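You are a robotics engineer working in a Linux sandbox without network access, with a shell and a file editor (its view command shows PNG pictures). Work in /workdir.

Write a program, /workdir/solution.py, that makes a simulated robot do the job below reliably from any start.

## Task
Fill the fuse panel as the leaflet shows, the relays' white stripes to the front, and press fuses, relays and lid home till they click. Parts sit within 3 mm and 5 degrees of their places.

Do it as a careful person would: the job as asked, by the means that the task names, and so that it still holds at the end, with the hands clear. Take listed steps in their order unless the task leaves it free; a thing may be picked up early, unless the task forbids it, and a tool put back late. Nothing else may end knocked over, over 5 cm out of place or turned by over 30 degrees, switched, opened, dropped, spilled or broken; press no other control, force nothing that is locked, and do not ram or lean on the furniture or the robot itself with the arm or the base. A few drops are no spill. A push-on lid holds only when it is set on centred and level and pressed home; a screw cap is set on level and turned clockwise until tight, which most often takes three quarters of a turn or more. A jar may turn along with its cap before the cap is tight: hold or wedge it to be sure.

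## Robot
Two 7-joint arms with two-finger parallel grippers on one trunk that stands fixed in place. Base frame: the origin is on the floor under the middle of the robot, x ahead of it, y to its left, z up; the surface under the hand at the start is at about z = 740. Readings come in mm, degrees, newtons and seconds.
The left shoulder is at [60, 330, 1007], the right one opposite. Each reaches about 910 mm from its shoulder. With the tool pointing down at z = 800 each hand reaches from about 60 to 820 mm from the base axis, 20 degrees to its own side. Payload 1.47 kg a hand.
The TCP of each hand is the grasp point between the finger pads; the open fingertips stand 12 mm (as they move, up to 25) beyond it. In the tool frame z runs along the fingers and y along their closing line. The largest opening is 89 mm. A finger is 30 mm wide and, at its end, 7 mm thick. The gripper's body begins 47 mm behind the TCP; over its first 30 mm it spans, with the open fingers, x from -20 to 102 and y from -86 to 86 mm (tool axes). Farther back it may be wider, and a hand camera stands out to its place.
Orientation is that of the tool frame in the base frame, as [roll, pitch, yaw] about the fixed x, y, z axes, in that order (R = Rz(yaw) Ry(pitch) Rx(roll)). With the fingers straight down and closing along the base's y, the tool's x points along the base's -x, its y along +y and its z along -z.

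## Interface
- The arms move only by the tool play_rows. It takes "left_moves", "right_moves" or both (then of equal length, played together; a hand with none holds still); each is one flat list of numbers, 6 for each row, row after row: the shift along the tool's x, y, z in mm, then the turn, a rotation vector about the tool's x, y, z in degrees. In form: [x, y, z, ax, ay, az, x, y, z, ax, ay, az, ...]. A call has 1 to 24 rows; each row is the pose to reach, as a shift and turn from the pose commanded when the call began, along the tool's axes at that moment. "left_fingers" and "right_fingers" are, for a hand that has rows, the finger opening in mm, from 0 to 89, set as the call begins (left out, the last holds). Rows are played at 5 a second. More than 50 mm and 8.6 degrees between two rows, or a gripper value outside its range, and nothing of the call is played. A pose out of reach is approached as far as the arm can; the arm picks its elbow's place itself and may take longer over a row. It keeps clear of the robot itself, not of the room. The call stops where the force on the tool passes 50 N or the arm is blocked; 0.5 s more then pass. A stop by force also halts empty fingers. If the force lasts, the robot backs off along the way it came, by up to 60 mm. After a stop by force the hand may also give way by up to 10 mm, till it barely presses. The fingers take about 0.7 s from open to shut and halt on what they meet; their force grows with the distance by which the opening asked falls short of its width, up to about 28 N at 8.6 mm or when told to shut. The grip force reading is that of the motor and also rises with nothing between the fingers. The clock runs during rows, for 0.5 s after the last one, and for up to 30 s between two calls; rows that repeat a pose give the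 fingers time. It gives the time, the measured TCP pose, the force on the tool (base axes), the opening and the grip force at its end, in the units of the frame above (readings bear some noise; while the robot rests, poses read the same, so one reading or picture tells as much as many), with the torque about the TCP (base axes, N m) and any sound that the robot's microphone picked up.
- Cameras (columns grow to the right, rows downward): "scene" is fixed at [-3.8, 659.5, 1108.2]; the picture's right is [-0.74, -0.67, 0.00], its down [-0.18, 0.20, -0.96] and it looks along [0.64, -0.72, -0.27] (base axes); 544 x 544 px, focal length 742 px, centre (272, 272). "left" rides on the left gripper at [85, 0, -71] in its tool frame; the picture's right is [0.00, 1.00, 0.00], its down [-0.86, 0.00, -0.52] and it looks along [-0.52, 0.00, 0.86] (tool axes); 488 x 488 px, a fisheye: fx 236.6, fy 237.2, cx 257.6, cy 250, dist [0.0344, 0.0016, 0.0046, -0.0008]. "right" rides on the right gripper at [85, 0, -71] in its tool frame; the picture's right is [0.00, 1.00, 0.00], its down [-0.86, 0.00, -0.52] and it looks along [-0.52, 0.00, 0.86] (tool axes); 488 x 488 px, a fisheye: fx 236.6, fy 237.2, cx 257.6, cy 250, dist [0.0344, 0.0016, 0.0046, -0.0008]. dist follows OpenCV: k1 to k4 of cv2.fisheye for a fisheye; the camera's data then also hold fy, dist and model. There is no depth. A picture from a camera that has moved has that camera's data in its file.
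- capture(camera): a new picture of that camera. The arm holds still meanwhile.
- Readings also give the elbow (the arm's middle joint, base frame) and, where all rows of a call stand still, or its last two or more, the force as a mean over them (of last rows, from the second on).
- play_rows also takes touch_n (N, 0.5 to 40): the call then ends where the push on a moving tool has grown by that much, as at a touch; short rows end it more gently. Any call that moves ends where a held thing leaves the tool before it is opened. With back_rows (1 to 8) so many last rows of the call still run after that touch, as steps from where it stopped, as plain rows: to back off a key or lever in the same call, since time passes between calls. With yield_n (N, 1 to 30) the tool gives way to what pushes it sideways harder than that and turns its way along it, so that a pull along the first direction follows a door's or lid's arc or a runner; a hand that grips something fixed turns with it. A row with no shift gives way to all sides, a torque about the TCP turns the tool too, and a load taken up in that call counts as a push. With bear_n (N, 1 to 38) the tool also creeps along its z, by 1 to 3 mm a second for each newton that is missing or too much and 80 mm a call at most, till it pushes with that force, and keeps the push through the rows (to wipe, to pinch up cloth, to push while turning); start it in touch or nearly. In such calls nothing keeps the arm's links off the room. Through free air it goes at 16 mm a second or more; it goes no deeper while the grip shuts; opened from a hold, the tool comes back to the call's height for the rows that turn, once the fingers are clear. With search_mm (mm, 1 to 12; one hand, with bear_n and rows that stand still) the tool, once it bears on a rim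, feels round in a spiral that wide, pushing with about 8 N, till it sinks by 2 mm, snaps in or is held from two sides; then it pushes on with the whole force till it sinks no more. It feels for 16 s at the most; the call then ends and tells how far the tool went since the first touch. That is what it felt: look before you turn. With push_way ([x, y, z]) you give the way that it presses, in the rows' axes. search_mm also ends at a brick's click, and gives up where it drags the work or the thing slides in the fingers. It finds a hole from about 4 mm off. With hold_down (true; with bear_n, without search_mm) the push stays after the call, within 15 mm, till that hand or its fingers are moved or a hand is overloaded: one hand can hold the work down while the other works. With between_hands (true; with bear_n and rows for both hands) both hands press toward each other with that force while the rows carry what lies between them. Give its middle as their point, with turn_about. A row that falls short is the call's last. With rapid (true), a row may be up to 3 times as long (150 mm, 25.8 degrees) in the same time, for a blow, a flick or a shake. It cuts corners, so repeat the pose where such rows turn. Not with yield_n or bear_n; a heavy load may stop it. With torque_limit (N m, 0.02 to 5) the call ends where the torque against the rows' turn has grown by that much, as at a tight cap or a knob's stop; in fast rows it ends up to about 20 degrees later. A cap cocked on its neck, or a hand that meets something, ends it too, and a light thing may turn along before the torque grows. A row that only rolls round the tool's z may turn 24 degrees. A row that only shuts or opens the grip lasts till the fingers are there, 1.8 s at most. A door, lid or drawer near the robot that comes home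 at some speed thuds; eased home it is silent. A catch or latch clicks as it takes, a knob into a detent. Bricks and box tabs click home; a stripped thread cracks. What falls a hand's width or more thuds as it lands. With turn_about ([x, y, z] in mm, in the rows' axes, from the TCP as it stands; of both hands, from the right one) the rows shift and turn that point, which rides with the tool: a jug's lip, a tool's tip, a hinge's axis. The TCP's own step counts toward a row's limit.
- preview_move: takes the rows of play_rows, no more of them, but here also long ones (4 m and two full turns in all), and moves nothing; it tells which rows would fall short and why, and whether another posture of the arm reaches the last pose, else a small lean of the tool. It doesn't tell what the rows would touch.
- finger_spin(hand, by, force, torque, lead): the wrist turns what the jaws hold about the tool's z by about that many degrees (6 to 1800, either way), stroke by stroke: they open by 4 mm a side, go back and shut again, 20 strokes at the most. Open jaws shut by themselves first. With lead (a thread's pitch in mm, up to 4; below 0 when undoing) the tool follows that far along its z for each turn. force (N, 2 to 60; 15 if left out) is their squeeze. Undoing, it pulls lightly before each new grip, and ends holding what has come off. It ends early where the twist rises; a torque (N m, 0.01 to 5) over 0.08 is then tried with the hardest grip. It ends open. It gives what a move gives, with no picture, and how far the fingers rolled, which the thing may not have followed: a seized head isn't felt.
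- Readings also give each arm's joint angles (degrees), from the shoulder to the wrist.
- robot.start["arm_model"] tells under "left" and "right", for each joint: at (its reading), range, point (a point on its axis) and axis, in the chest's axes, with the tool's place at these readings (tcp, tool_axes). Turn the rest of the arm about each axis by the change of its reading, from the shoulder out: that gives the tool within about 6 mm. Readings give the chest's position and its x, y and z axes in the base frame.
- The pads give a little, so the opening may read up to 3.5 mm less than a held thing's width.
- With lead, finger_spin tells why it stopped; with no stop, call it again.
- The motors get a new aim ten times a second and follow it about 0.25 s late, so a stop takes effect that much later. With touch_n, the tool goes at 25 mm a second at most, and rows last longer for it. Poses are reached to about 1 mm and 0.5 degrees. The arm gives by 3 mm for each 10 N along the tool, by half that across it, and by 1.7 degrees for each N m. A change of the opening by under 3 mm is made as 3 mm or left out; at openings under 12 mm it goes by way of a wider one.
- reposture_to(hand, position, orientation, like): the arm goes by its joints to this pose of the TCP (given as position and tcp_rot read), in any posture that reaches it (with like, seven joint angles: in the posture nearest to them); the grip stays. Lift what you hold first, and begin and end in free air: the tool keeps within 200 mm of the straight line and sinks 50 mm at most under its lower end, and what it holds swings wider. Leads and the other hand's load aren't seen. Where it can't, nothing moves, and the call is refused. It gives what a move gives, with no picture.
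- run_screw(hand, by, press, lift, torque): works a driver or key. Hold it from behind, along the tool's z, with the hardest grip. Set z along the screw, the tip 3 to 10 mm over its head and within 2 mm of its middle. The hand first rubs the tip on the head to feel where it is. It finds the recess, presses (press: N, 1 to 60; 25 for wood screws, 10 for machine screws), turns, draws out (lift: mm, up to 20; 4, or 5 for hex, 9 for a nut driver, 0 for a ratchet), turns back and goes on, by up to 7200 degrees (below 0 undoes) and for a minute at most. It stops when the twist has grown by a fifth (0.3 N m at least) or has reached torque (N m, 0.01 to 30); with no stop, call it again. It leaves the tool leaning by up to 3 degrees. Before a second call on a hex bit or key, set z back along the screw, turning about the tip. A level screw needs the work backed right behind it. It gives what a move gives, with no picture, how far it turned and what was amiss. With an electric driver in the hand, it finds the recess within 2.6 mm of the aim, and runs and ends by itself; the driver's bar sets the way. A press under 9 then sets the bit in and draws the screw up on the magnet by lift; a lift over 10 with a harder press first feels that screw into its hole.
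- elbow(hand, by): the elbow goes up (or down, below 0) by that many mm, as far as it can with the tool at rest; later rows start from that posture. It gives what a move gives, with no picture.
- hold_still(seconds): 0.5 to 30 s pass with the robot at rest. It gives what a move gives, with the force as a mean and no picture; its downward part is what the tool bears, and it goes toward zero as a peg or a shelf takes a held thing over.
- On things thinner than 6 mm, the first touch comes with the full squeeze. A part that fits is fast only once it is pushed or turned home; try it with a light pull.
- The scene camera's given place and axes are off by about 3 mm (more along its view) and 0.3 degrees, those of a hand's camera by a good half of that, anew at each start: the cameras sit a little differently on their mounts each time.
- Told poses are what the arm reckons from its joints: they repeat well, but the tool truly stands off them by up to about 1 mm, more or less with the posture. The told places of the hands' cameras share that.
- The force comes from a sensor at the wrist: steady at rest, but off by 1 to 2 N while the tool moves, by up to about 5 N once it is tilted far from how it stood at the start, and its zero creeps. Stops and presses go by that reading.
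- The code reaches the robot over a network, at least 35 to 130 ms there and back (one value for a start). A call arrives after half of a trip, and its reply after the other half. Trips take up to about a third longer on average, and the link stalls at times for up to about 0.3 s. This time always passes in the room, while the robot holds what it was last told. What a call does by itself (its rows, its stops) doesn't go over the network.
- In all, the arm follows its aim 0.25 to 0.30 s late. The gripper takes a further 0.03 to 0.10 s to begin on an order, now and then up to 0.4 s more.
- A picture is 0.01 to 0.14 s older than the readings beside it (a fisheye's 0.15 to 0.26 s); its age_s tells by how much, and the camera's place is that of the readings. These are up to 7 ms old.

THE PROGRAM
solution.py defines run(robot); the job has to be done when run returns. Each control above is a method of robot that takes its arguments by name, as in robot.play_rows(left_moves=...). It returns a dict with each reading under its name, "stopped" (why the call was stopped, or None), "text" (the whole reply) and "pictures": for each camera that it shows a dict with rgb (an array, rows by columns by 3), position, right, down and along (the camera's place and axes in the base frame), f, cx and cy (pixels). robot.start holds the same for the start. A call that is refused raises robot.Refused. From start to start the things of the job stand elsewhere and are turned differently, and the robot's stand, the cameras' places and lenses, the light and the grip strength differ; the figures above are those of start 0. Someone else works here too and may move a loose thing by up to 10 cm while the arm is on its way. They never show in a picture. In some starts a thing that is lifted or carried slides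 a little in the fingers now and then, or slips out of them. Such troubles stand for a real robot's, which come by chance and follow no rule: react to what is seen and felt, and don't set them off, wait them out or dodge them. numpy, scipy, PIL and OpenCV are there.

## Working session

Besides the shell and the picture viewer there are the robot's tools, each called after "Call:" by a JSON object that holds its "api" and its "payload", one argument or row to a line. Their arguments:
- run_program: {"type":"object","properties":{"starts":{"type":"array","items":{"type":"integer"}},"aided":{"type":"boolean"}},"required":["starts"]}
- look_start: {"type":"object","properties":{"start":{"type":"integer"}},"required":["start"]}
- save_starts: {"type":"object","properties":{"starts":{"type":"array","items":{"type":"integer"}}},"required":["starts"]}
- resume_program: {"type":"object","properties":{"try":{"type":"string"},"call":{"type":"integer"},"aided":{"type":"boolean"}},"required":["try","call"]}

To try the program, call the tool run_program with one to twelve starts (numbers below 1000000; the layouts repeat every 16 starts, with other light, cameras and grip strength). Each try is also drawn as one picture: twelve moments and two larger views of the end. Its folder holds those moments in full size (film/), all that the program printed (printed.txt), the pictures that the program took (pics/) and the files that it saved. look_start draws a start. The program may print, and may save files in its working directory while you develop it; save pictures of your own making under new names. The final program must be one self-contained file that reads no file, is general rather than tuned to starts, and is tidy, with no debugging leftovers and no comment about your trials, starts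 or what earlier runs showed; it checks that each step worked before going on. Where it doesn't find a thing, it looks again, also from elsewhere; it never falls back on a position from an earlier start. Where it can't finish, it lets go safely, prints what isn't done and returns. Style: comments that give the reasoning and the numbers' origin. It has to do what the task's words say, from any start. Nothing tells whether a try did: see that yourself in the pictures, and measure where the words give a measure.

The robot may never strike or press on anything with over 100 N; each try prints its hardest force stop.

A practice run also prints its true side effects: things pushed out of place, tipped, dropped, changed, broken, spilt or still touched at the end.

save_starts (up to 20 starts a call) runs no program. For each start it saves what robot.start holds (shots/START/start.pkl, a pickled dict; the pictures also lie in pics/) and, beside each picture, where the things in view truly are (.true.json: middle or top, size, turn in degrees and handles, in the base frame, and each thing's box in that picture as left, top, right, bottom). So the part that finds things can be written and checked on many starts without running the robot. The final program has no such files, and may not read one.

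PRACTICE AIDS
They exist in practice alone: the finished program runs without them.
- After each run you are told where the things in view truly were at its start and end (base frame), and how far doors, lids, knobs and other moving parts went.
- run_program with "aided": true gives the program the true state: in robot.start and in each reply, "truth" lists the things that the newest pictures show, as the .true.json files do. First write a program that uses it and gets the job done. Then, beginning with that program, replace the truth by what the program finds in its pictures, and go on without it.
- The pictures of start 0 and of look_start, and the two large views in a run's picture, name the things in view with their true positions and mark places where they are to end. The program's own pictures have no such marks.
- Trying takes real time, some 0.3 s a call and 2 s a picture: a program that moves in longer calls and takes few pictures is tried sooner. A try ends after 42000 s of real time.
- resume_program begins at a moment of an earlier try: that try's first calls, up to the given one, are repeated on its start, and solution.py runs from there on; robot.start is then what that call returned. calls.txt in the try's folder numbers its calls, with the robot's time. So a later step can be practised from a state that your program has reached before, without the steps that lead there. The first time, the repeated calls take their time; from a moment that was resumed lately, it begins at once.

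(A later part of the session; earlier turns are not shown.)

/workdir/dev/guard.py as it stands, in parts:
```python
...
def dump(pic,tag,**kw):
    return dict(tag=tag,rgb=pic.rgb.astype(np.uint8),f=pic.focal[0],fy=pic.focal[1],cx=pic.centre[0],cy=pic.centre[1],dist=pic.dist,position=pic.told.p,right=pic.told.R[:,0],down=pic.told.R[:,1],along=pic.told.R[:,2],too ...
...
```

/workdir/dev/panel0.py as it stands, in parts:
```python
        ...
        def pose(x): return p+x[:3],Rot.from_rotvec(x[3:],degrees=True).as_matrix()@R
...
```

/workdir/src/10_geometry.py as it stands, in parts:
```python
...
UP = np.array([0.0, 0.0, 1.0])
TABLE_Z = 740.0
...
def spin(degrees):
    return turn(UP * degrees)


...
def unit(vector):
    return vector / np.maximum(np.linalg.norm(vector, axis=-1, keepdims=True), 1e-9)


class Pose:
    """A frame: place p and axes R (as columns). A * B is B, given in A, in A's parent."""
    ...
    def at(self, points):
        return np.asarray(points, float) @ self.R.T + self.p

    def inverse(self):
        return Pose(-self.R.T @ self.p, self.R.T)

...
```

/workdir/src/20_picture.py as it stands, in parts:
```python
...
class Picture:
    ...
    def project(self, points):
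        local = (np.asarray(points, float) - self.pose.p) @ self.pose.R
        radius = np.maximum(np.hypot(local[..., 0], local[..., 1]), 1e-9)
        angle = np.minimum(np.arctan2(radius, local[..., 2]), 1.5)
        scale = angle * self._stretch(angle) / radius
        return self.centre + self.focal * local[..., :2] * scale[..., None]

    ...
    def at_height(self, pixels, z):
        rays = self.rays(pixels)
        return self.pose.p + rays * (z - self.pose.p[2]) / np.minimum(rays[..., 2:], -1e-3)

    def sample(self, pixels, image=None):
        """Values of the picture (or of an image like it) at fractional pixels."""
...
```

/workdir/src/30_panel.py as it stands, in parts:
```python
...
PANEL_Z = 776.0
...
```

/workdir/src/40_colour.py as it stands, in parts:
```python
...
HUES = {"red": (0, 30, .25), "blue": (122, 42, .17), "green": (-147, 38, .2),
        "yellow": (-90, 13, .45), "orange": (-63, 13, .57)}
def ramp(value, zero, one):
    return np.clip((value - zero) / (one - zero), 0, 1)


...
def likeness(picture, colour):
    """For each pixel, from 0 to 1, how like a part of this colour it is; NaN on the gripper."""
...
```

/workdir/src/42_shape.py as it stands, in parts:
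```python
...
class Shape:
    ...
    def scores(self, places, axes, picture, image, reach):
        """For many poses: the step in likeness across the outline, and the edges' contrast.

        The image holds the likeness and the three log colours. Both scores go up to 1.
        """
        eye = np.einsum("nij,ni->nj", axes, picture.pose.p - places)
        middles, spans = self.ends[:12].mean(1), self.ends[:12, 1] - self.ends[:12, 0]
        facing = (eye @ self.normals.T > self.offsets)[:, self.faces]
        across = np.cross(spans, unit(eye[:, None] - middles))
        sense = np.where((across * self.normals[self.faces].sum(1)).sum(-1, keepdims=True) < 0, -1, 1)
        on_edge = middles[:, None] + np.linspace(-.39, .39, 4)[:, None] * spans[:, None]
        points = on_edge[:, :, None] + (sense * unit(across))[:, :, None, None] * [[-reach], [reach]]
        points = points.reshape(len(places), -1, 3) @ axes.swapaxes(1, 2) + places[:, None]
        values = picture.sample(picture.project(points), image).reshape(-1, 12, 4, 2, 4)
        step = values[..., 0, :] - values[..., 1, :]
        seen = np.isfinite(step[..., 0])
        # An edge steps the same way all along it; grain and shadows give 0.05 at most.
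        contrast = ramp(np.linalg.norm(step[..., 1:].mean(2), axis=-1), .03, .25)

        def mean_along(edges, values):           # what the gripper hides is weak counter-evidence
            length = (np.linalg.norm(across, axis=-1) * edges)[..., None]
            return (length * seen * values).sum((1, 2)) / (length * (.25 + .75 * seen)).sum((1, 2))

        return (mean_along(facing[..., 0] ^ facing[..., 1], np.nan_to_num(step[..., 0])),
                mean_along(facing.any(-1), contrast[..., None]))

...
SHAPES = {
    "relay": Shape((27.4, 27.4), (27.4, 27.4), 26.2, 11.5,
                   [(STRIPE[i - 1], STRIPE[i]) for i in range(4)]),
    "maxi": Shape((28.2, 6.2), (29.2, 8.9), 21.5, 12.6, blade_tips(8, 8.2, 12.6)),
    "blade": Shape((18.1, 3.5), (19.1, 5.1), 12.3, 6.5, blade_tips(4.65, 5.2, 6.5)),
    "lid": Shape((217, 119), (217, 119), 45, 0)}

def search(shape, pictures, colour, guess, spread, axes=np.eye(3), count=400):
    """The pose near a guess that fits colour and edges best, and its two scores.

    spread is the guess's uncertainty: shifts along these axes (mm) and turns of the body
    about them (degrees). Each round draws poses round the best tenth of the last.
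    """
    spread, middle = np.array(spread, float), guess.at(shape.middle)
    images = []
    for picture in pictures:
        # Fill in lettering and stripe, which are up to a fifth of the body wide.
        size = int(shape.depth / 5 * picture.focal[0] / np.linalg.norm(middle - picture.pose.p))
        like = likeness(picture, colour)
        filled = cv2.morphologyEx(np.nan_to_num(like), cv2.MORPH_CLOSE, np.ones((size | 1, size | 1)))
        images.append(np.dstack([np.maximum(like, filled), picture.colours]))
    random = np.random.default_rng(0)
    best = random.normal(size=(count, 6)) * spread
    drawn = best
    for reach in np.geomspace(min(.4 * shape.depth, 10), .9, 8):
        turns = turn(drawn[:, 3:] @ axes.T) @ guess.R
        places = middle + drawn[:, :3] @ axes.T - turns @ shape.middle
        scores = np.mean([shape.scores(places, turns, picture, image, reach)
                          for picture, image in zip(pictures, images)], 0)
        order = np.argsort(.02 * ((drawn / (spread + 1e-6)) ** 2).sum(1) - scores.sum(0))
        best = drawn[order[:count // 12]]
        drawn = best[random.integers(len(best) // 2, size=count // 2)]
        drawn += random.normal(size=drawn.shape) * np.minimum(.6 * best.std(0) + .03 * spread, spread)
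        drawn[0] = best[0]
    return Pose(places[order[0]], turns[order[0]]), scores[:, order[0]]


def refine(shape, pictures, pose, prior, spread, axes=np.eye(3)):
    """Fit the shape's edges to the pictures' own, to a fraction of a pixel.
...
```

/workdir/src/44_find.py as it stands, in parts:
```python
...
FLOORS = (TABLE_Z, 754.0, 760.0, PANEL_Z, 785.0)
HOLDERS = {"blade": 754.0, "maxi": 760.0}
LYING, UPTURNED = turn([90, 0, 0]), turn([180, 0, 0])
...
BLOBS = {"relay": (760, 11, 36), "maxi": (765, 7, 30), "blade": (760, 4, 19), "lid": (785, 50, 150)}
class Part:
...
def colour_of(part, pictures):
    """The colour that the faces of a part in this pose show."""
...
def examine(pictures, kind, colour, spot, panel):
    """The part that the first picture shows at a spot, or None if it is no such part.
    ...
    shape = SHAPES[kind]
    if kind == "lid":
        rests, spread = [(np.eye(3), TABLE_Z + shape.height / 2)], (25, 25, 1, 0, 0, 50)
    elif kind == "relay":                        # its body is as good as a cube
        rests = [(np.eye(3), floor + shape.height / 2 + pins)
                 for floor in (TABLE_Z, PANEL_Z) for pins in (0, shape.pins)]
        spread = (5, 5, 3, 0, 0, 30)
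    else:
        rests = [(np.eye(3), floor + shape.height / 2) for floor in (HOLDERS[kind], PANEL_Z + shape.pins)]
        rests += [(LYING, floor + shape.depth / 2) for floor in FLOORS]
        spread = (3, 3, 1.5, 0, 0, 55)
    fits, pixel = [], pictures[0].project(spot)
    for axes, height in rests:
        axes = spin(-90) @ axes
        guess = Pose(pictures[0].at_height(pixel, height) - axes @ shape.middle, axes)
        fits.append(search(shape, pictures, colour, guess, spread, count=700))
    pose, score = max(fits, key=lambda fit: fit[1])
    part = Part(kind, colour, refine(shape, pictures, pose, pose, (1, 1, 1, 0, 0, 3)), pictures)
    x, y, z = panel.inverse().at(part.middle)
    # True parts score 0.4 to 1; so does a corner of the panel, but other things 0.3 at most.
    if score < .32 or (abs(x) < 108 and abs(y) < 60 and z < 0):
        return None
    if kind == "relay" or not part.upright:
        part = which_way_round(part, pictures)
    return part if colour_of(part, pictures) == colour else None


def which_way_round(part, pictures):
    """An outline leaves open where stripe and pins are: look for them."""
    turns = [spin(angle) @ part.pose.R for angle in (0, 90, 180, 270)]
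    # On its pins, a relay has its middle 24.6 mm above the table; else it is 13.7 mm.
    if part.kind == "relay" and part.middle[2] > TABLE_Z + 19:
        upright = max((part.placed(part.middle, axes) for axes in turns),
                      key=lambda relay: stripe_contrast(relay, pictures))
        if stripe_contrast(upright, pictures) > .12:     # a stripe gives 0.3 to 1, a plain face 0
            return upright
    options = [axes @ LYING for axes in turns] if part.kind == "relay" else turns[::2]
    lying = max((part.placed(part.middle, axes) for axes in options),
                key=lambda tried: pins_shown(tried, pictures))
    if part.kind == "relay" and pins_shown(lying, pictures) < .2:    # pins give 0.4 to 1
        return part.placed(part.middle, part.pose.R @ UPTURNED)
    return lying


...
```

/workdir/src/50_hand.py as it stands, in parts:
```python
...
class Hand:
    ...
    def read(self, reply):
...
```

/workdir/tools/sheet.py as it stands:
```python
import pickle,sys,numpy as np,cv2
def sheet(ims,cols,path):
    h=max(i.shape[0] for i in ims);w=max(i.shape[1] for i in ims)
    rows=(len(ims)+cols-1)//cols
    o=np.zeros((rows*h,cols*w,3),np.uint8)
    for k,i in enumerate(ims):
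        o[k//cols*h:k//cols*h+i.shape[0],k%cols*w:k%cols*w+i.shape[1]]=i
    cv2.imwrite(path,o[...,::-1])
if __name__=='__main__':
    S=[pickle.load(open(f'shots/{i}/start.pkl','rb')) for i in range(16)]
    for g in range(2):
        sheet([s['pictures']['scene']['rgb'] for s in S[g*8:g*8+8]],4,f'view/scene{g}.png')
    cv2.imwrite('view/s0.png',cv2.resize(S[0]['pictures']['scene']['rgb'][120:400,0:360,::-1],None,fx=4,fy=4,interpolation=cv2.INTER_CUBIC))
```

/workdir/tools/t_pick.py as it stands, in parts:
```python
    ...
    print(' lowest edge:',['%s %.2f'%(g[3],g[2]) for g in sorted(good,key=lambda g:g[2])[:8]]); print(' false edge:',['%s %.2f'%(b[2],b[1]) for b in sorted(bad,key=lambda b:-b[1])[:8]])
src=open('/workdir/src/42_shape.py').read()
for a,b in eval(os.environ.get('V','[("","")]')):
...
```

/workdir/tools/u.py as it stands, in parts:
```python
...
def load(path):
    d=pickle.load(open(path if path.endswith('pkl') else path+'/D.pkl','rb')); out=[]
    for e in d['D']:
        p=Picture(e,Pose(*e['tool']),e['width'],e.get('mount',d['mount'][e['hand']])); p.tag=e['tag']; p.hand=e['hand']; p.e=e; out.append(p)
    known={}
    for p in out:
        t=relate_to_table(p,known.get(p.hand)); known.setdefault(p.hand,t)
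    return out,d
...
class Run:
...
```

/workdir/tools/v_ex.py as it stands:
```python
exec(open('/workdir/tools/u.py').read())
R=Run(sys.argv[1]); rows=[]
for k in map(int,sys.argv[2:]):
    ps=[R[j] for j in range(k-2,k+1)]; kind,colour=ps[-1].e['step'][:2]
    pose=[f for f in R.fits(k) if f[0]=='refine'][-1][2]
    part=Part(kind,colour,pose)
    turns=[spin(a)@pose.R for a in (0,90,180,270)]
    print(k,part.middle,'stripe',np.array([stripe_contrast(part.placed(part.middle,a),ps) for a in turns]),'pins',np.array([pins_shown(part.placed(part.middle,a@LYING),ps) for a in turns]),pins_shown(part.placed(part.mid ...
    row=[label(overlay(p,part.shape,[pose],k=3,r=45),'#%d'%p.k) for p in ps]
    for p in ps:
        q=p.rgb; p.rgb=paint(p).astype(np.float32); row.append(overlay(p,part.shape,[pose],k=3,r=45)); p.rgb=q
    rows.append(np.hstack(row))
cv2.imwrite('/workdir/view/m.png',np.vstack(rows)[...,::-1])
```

```bash
cd /workdir && python3 - <<'E'
s=open('src/42_shape.py').read()
s=s.replace('''        # An edge steps the same way all along it; grain and shadows give 0.05 at most.
        contrast = ramp(np.linalg.norm(step[..., 1:].mean(2), axis=-1), .03, .25)
''','''        # A true edge steps the same way all along it, by 0.2 to 1; soft shadows give 0.1.
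        contrast = np.tanh(2 * np.linalg.norm(step[..., 1:].mean(2), axis=-1))
''')
s=s.replace("- scores.sum(0))","- WEIGHTS @ scores)")
s=s.replace('''def search(shape''','''WEIGHTS = np.array([1, 2])     # of the two scores: a glaring or shaded face has edges but no colour


def search(shape''')
open('src/42_shape.py','w').write(s)
s=open('src/44_find.py').read()
old=s[s.index("    else:\n        rests = [(np.eye(3), floor + shape.height / 2) for floor in (HOLDERS"):s.index("def which_way_round")]
new='''    else:
        rests = [(np.eye(3), floor + shape.height / 2) for floor in (HOLDERS[kind], PANEL_Z + shape.pins)]
        rests += [(LYING, floor + shape.depth / 2) for floor in FLOORS]
        rests += [(UPTURNED, floor + shape.height / 2) for floor in (TABLE_Z, HOLDERS["blade"], PANEL_Z)]
        spread = (3, 3, 1.5, 0, 0, 55)
    fits, pixel = [], pictures[0].project(spot)
    for axes, height in rests:
        axes = spin(-90) @ axes
        guess = Pose(pictures[0].at_height(pixel, height) - axes @ shape.middle, axes)
        fits.append(search(shape, pictures, colour, guess, spread, count=700))
    pose, (outline, contrast) = max(fits, key=lambda fit: WEIGHTS @ fit[1])
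    part = Part(kind, colour, refine(shape, pictures, pose, pose, (1, 1, 1, 0, 0, 3)), pictures)
    x, y, z = panel.inverse().at(part.middle)
    # True parts score 0.4 to 1; so does a corner of the panel, but other things 0.3 at most.
    if outline < .3 or (abs(x) < 108 and abs(y) < 60 and z < 0):
        return None
    if kind == "relay" or abs(part.pose.R[2, 2]) < .5:
        part = which_way_round(part, pictures)
    return part if colour_of(part, pictures) == colour else None


'''
s=s.replace(old,new)
open('src/44_find.py','w').write(s)
E
cat > tools/t_ex.py <<'E'
exec(open('/workdir/tools/u.py').read())
import re
FITS=[]; _s=search
def search(*a,**k):
    o=_s(*a,**k); FITS.append(o); return o
def fill(part,ps):
    pts,nr=part.pose.at(part.shape.patches),part.shape.normals@part.pose.R.T; a=b=0
    for p in ps:
        px=p.project(pts); w=ramp(np.einsum("fpk,fk->fp",unit(p.pose.p-pts),nr),.1,1)*p.sample(px,p.clear)
        a+=np.nansum(w*p.sample(px,likeness(p,part.colour))); b+=w.sum()
    return a/b
OUT=[]
for n in sys.argv[1:]:
    R=Run(n); seen={}
    for m in re.finditer(r'examine #(\d+) (-?\d+) (-?\d+)',open(R.dir+'/printed.txt').read()):
        k,x,y=map(int,m.groups()); kind,colour=R.E[k]['step'][:2]
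        key=(kind,colour,x//25,y//25); seen[key]=seen.get(key,0)+1
        if seen[key]>1: continue
        ps=[R[j] for j in range(k-(2 if kind=='relay' else 1),k+1)]; FITS.clear(); spot=np.array([x,y,BLOBS[kind][0]])
        part=examine(ps,kind,colour,spot,Pose(*ps[0].e['panel'])); pose,sc=max(FITS,key=lambda f:WEIGHTS@f[1]); sh=SHAPES[kind]
        T=[t for t in ps[-1].e['truth'] or [] if np.linalg.norm((t['centre']-spot)[:2])<22 and 'holder' not in t['name']]
        t=min(T,key=lambda t:np.linalg.norm(t['centre']-spot)) if T else None
        c=(part.pose if part else pose).at(UP*(sh.height-sh.pins)/2)
        OUT.append(dict(n=n,k=k,kind=kind,colour=colour,sc=sc,ok=part is not None,t=t,c=c,tilt=np.degrees(np.arccos(np.clip(pose.R[2,2],-1,1))),fill=fill(Part(kind,colour,pose),ps),all=[(f[0].at(sh.middle)[2],f[0].R[2,2],*f[1]) for f in FITS],onp=(abs(Pose(*ps[0].e['panel']).inverse().at(c)[:2])<[108,60]).all()))
pickle.dump(OUT,open('/tmp/ex.pkl','wb'))
E
cat > tools/t_ex2.py <<'E'
import pickle,numpy as np
O=pickle.load(open('/tmp/ex.pkl','rb')); np.set_printoptions(precision=1,suppress=True)
tr=[o for o in O if o['t'] and o['t']['name'].startswith(o['colour']+' '+o['kind'])]; fa=[o for o in O if not any(o is q for q in tr)]
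f=lambda o:'%s#%d %s %s%s %.2f %.2f f%.2f'%(o['n'][9:],o['k'],o['colour'],o['kind'],' P' if o['onp'] else '',*o['sc'],o['fill'])
print(len(tr),'true; median',np.median([o['sc'] for o in tr],0)*100)
for o in tr:
    e=o['c']-o['t']['centre']
    if not o['ok'] or np.linalg.norm(e)>3.2 or abs(o['tilt']-o['t']['tilt'])>20 or o['sc'][0]<.45 or o['sc'][1]<.5 or o['onp']: print(' T',f(o),o['ok'],e,'tilt %.0f/%d'%(o['tilt'],o['t']['tilt']))
print(len(fa),'false')
for o in fa:
    if o['ok']: print(' F',f(o),o['t'] and o['t']['name'],'tilt %.0f z %.0f'%(o['tilt'],o['c'][2]))
E
time python3 tools/t_ex.py 030_start0 030_start1 030_start2 030_start12; python3 tools/t_ex2.py
```

```text
52 true; median [69.  72.4]
 T 0#14 black relay 0.37 0.56 f0.98 True [-0.5 -0.6 -0.7] tilt 0/90
 T 0#20 black relay 0.46 0.49 f0.98 True [-0.4 -0.6 -0.6] tilt 0/90
 T 0#111 orange blade P 0.75 0.82 f0.93 True [-0.1 -1.6  0.4] tilt 90/71
 T 0#140 orange blade P 0.44 0.73 f0.52 True [ 0.  -1.1 -0.2] tilt 90/90
 T 2#14 black relay 0.48 0.64 f1.00 True [ 0.1 -1.7  0.7] tilt 0/90
 T 2#22 black relay 0.37 0.65 f0.96 True [ 2.3 -0.1 -1.1] tilt 0/90
 T 12#17 black relay 0.51 0.61 f0.94 False [ 0.8  0.1 -0.3] tilt 0/0
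 T 12#20 black relay 0.44 0.58 f0.95 False [ 1.2 -0.2  1.4] tilt 0/0
 T 12#83 orange blade 0.44 0.61 f0.85 True [ 2.4 -0.9  0.3] tilt 0/0
 T 12#95 yellow blade P 0.26 0.73 f0.71 False [ 0.8 -0.8  2. ] tilt 0/0
40 false
 F 0#31 green maxi 0.44 0.43 f0.86 green relay tilt 90 z 779
 F 0#40 green maxi 0.53 0.51 f0.76 green relay tilt 90 z 779
 F 0#43 green maxi 0.53 0.36 f0.98 green relay tilt 90 z 760
 F 0#49 green maxi 0.56 0.34 f1.00 green relay tilt 90 z 760
 F 0#55 green maxi 0.58 0.35 f1.00 green relay tilt 90 z 758
 F 0#65 green maxi 0.53 0.36 f0.93 green relay tilt 90 z 760
 F 0#69 green maxi 0.55 0.45 f1.00 green relay tilt 90 z 764
 F 0#88 green maxi P 0.38 0.53 f0.43 None tilt 180 z 791
 F 1#22 green maxi 0.68 0.43 f1.00 green relay tilt 90 z 764
 F 1#28 green maxi 0.55 0.46 f0.91 green relay tilt 180 z 795
 F 1#33 green maxi 0.55 0.48 f0.91 green relay tilt 180 z 754
 F 1#38 green maxi 0.56 0.39 f0.99 green relay tilt 90 z 764
 F 1#44 green maxi 0.64 0.41 f1.00 green relay tilt 90 z 762
 F 1#281 yellow blade P 0.34 0.69 f0.32 blue blade fuse tilt 180 z 785
 F 2#115 blue maxi P 0.32 0.40 f0.26 None tilt 0 z 796
 F 12#148 white blade 0.31 0.42 f0.43 None tilt 180 z 785
 F 12#150 white blade P 0.43 0.57 f0.78 None tilt 90 z 778
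 F 12#152 white blade 0.38 0.53 f0.38 None tilt 180 z 784
 F 12#154 white blade P 0.64 0.65 f0.76 blue blade fuse tilt 180 z 786
 F 12#160 white blade P 0.75 0.62 f0.83 green maxi fuse tilt 180 z 785
 F 12#176 white blade P 0.34 0.36 f0.75 None tilt 0 z 784
 F 12#192 white blade 0.37 0.29 f0.98 grey relay tilt 90 z 778
real	1m29.798s
user	1m28.941s
sys	0m1.000s
```

```bash
cd /workdir && python3 tools/v_ex.py 030_start12 17 20 63 && cat > /tmp/shade.py <<'E'
exec(open('/workdir/tools/u.py').read())
import re
for n in ['030_start12','030_start0','030_start1','030_start2','029_start0','029_start9']:
    R=Run(n); seen=0
    for m in re.finditer(r'examine #(\d+) (-?\d+) (-?\d+)',open(R.dir+'/printed.txt').read()):
        k,x,y=map(int,m.groups()); kind,colour=R.E[k]['step'][:2]
        if kind!='relay' or colour=='green': continue
        F=[f for f in R.fits(k) if f[0]=='refine']
        if not F: continue
        part=Part(kind,colour,F[-1][2]); ps=[R[j] for j in range(k-2,k+1)]
        T=[t for t in ps[-1].e['truth'] or [] if np.linalg.norm((t['centre']-part.middle)[:2])<12]
        if not T: continue
        seen+=1
        if seen>4: break
        points, normals = part.pose.at(part.shape.patches), part.shape.normals @ part.pose.R.T; shade=[]; 
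        votes=dict.fromkeys([*HUES, "white", "grey"], 0)
        for p in ps:
            px=p.project(points); facing=np.einsum("fpk,fk->fp", unit(p.pose.p - points), normals)*p.sample(px,p.clear)
            plain=(abs(normals[:4, 2:]) < .5) & (facing[:4] > .15); shade+=list(p.sample(px[:4],p.colours)[plain][:,2])
            for c in votes: votes[c]+=np.nansum(p.sample(px,likeness(p,c))*ramp(facing,.1,1))
        print(n,k,T[0]['name'],np.percentile(shade,[10,50,90]) if shade else None,len(shade),{c:round(float(v),1) for c,v in votes.items() if v>.3},ps[0].e['table'])
E
python3 /tmp/shade.py
```

```text
17 [ 594.06 -500.53  764.02] stripe [0.98 0.   0.   0.  ] pins [0.01 0.06 0.06 0.03] 1.02791
20 [ 593.99 -500.86  764.94] stripe [1.17 0.   0.   0.  ] pins [0.01 0.05 0.07 0.  ] 1.0771917
63 [ 594.08 -500.84  764.01] stripe [0.99 0.   0.   0.  ] pins [0.01 0.08 0.05 0.02] 1.0138243
030_start12 14 grey relay [-0.58 -0.42 -0.3 ] 8 {'white': 11.5, 'grey': 12.5} [ 0.14 -0.22  5.13]
030_start12 17 black relay [-0.91 -0.76 -0.63] 16 {'white': 9.9, 'grey': 12.8} [ 0.14 -0.22  5.13]
030_start12 20 black relay [-0.8  -0.75 -0.66] 13 {'white': 9.4, 'grey': 12.2} [ 0.14 -0.22  5.13]
030_start12 23 grey relay [-0.57 -0.39 -0.28] 8 {'white': 11.6, 'grey': 12.5} [ 0.14 -0.22  5.13]
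030_start0 14 black relay [-0.97 -0.65 -0.1 ] 11 {'white': 1.1, 'grey': 12.4} [ 0.14 -0.24  4.95]
030_start0 20 black relay [-1.25 -0.8  -0.28] 8 {'white': 0.9, 'grey': 12.4} [ 0.14 -0.24  4.95]
030_start0 26 black relay [-1.14 -1.06 -0.99] 8 {'white': 10.2, 'grey': 13.1} [ 0.14 -0.24  4.95]
030_start1 14 grey relay [-0.37 -0.31 -0.06] 12 {'white': 12.2, 'grey': 13.0} [ 0.16 -0.22  4.84]
030_start1 17 black relay [-0.96 -0.82 -0.69] 12 {'white': 9.4, 'grey': 12.8} [ 0.16 -0.22  4.84]
030_start2 14 black relay [-1.16 -1.01 -0.83] 8 {'grey': 12.8} [ 0.18 -0.25  4.93]
030_start2 22 black relay [-1.17 -1.08 -0.51] 12 {'grey': 12.7} [ 0.14 -0.27  4.86]
030_start2 28 black relay [-1.03 -0.94 -0.89] 8 {'white': 9.8, 'grey': 12.4} [ 0.18 -0.25  4.93]
029_start0 14 black relay [-0.97 -0.65 -0.11] 10 {'white': 1.0, 'grey': 12.2} [ 0.14 -0.24  4.95]
029_start0 17 grey relay [-0.55 -0.39 -0.23] 8 {'white': 11.8, 'grey': 12.4} [ 0.14 -0.24  4.95]
029_start0 23 black relay [-0.98 -0.64 -0.23] 10 {'white': 0.7, 'grey': 12.3} [ 0.14 -0.24  4.95]
029_start0 29 black relay [-1.19 -1.16 -0.66] 8 {'white': 0.5, 'grey': 13.1} [ 0.14 -0.24  4.95]
029_start9 14 grey relay [-0.8  -0.52 -0.42] 8 {'white': 11.3, 'grey': 12.8} [ 0.08 -0.18  4.88]
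029_start9 21 grey relay [-0.41 -0.29  0.13] 9 {'white': 12.2, 'grey': 12.8} [ 0.08 -0.18  4.88]
029_start9 27 grey relay [-0.39 -0.27 -0.12] 8 {'white': 12.0, 'grey': 12.8} [ 0.08 -0.18  4.88]
029_start9 33 black relay [-1.03 -0.98 -0.73] 8 {'grey': 13.3} [ 0.08 -0.18  4.88]
```

View /workdir/view/m.png

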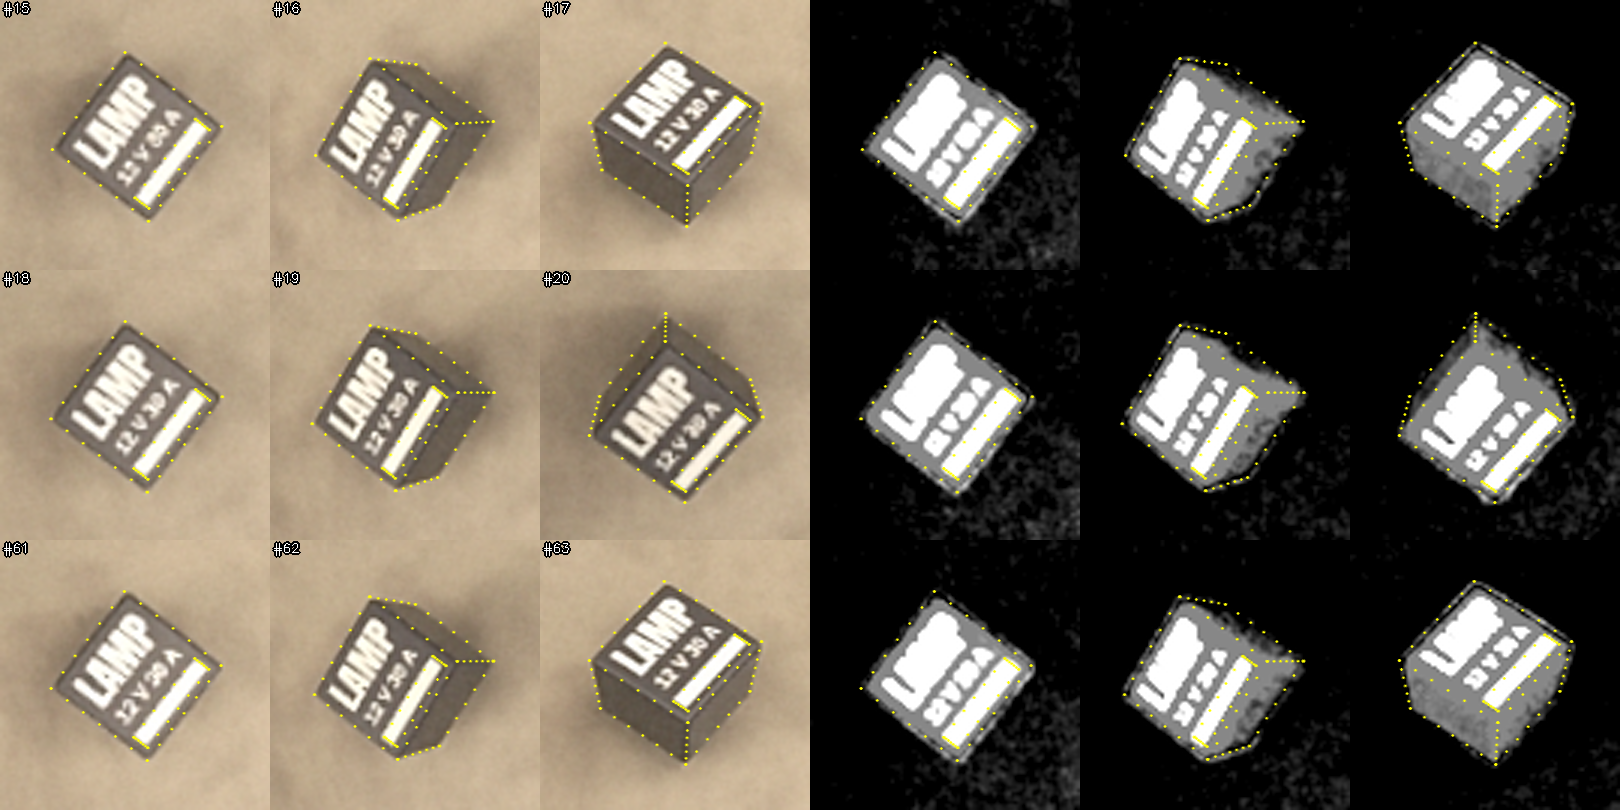

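```bash
cd /workdir && python3 - <<'E'
import pickle,glob,numpy as np
for f in sorted(glob.glob('runs/031_start*/L.pkl')):
    for goal,T in pickle.load(open(f,'rb')):
        if max(t[1][2] for t in T)<17: continue
        i=[k for k,t in enumerate(T) if t[1][2]>1.8][0]
        print(f[9:15],' '.join('%.1f/%.0f/%d,%d'%(t[0][2],t[1][2],t[3][0][2]-779,t[3][1]) for t in T[i::2]+T[-1:]))
E
grep -h -A3 push_home runs/030_start*/printed.txt | grep "press" | cut -c1-200 | head -12
```

```text
start0 5.7/3/6,14 5.7/8/6,14 5.7/12/6,13 5.7/17/6,13 5.4/19/6,15 4.8/22/6,18 3.4/24/6,25 1.9/26/5,31 -2.9/1/3,55 -2.9/1/3,55
start0 7.4/4/7,1 6.6/8/6,1 6.6/11/6,2 6.3/15/5,2 5.9/18/5,2 3.7/21/3,2 3.5/24/3,3 -0.3/20/0,2
start0 8.2/2/8,3 6.2/5/6,3 6.1/8/6,3 5.9/14/6,3 5.7/17/6,4 3.7/18/4,4 3.2/22/3,4 -0.1/19/0,4
start0 5.6/3/7,6 4.6/7/6,6 4.4/11/6,6 4.2/15/6,6 4.1/18/5,6 3.7/21/5,7 2.0/24/5,15 1.0/27/5,19 0.3/29/4,23 -1.3/32/4,29 -2.7/31/4,36
start2 6.1/2/6,15 6.1/7/6,15 6.1/11/6,15 6.2/14/6,14 6.0/17/6,15 5.9/19/6,16 4.8/21/6,21 3.4/23/6,29 1.7/25/5,37 -3.0/22/3,56 -3.0/22/3,56
start2 5.6/3/7,2 4.5/6/6,2 4.2/10/6,2 4.0/14/5,1 3.5/19/5,1 2.0/20/3,1 -2.1/18/0,0 -2.1/18/0,0
start2 6.7/3/7,2 5.9/6/6,1 5.4/9/6,1 5.1/13/5,1 4.7/16/5,1 3.4/19/4,0 3.1/22/3,0 0.1/24/3,3 -3.4/23/0,4 -3.4/23/0,4
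start2 6.6/4/7,4 5.9/6/6,4 5.5/10/6,4 5.1/14/5,4 5.0/19/5,3 4.5/22/5,3 2.8/23/3,3 1.3/26/3,4 -2.2/22/0,3
start5 7.8/2/8,1 6.5/5/6,1 6.2/8/6,1 6.1/12/6,2 6.0/15/6,2 6.1/18/6,2 3.0/19/4,3 2.5/23/3,3 -1.5/19/0,4
start5 8.1/2/7,2 7.3/6/6,2 7.3/10/6,2 6.6/12/5,2 6.5/17/5,2 4.8/19/4,2 4.4/22/3,2 0.9/19/0,2
start5 7.6/3/7,1 6.8/7/6,0 6.9/11/6,0 6.7/14/6,1 6.2/16/6,1 6.2/20/6,1 4.8/22/5,1 3.3/23/4,2 0.8/24/3,3 -0.9/25/3,6 -2.4/27/3,7 -2.8/28/3,7
start5 6.2/2/7,1 5.3/5/6,1 5.3/9/6,1 5.3/12/6,2 5.0/14/6,2 4.3/16/5,2 4.2/20/5,2 2.0/21/3,4 0.6/24/3,6 -0.6/25/3,8 -2.0/27/3,8 -2.6/28/3,8
start6 6.9/3/7,3 5.6/7/6,3 5.4/9/6,2 5.1/12/6,2 4.8/16/5,2 4.6/19/5,2 3.3/21/4,2 2.8/24/4,1 0.6/26/4,1 -0.8/27/3,3 -2.6/29/3,5 -2.6/29/3,5
start6 8.4/4/7,2 7.5/6/6,2 7.1/10/6,2 6.6/13/5,2 6.6/17/5,2 5.1/18/4,3 5.0/21/3,3 0.6/19/0,3 0.6/19/0,3
start6 7.2/3/7,1 6.1/6/6,1 5.7/10/6,1 5.5/13/5,1 5.3/16/5,1 5.3/19/5,1 4.0/20/3,1 -1.0/19/0,0 -1.0/19/0,0
start6 7.3/2/7,1 6.4/6/7,1 6.0/9/6,1 5.7/12/6,1 5.5/15/6,1 5.3/19/5,1 5.1/21/5,1 3.7/22/4,1 3.4/25/4,1 2.1/28/4,2 0.9/29/3,2 -1.1/32/2,2 -1.1/36/2,2 -1.1/36/2,2
[1032 1198s] press no xy 0.1 -0.3 | -6.1/-0 -6.1/0 side 0.8
[1045 1209s] press no xy -0.1 -0.2 | -7.3/0 -7.3/0 side 0.7
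[741 927s] press no xy 0.1 -0.3 | 9.1/0 8.7/2 8.6/5 8.5/6 8.4/8 8.3/9 8.3/10 8.2/13 7.9/14 7.9/16 7.8/17 7.7/18 7.6/20 7.6/22 7.5/23 7.4/25 7.4/27 7.4/27 7.3/30 7.2/31 7.2/32 7.1/34 7.0/36 7.3/3 9.4/0
[928 1125s] press no xy 0.1 0.2 | 11.0/0 11.0/3 10.9/4 10.9/6 10.9/7 10.8/9 10.7/11 10.7/11 10.6/14 10.5/16 10.5/17 10.5/19 10.4/21 10.4/22 10.3/24 10.2/25 10.2/27 10.1/29 10.0/30 10.0/32 9.8/34 9.7/3
[1382 1617s] press CLICK xy -0.5 -0.2 | 2.0/1 1.9/3 1.7/4 1.6/6 1.7/8 1.6/10 1.6/12 1.5/13 1.4/16 1.4/18 1.4/19 -0.6/18 -0.2/3 -0.1/2 side 3.2
[1457 1694s] press CLICK xy 0.3 0.0 | 1.9/1 1.8/3 1.7/4 1.7/6 1.6/8 1.6/9 1.5/11 1.5/13 1.4/15 1.3/17 1.3/18 1.3/20 1.3/21 1.3/23 -1.1/23 -0.8/6 -0.7/3 -0.3/0 side 2.2
[581 703s] press no xy 0.1 -0.0 | 10.6/-0 10.4/3 10.3/4 10.0/6 9.8/8 9.6/10 9.5/10 9.3/13 9.3/16 9.2/16 9.1/19 9.0/20 8.9/22 8.8/24 8.8/26 8.8/28 8.7/28 8.6/32 8.5/33 8.4/34 8.3/37 8.3/38 8.1/41 8.0/4
[611 730s] press no xy 0.4 0.2 | 10.1/1 9.8/4 9.8/6 9.6/8 9.5/9 9.4/11 9.4/13 9.3/15 9.3/18 9.2/18 9.1/20 9.1/21 9.0/24 8.9/27 8.8/27 8.6/30 8.6/31 8.5/33 8.4/35 8.3/37 8.2/38 8.2/39 8.1/42 7.9/44 9.7
```

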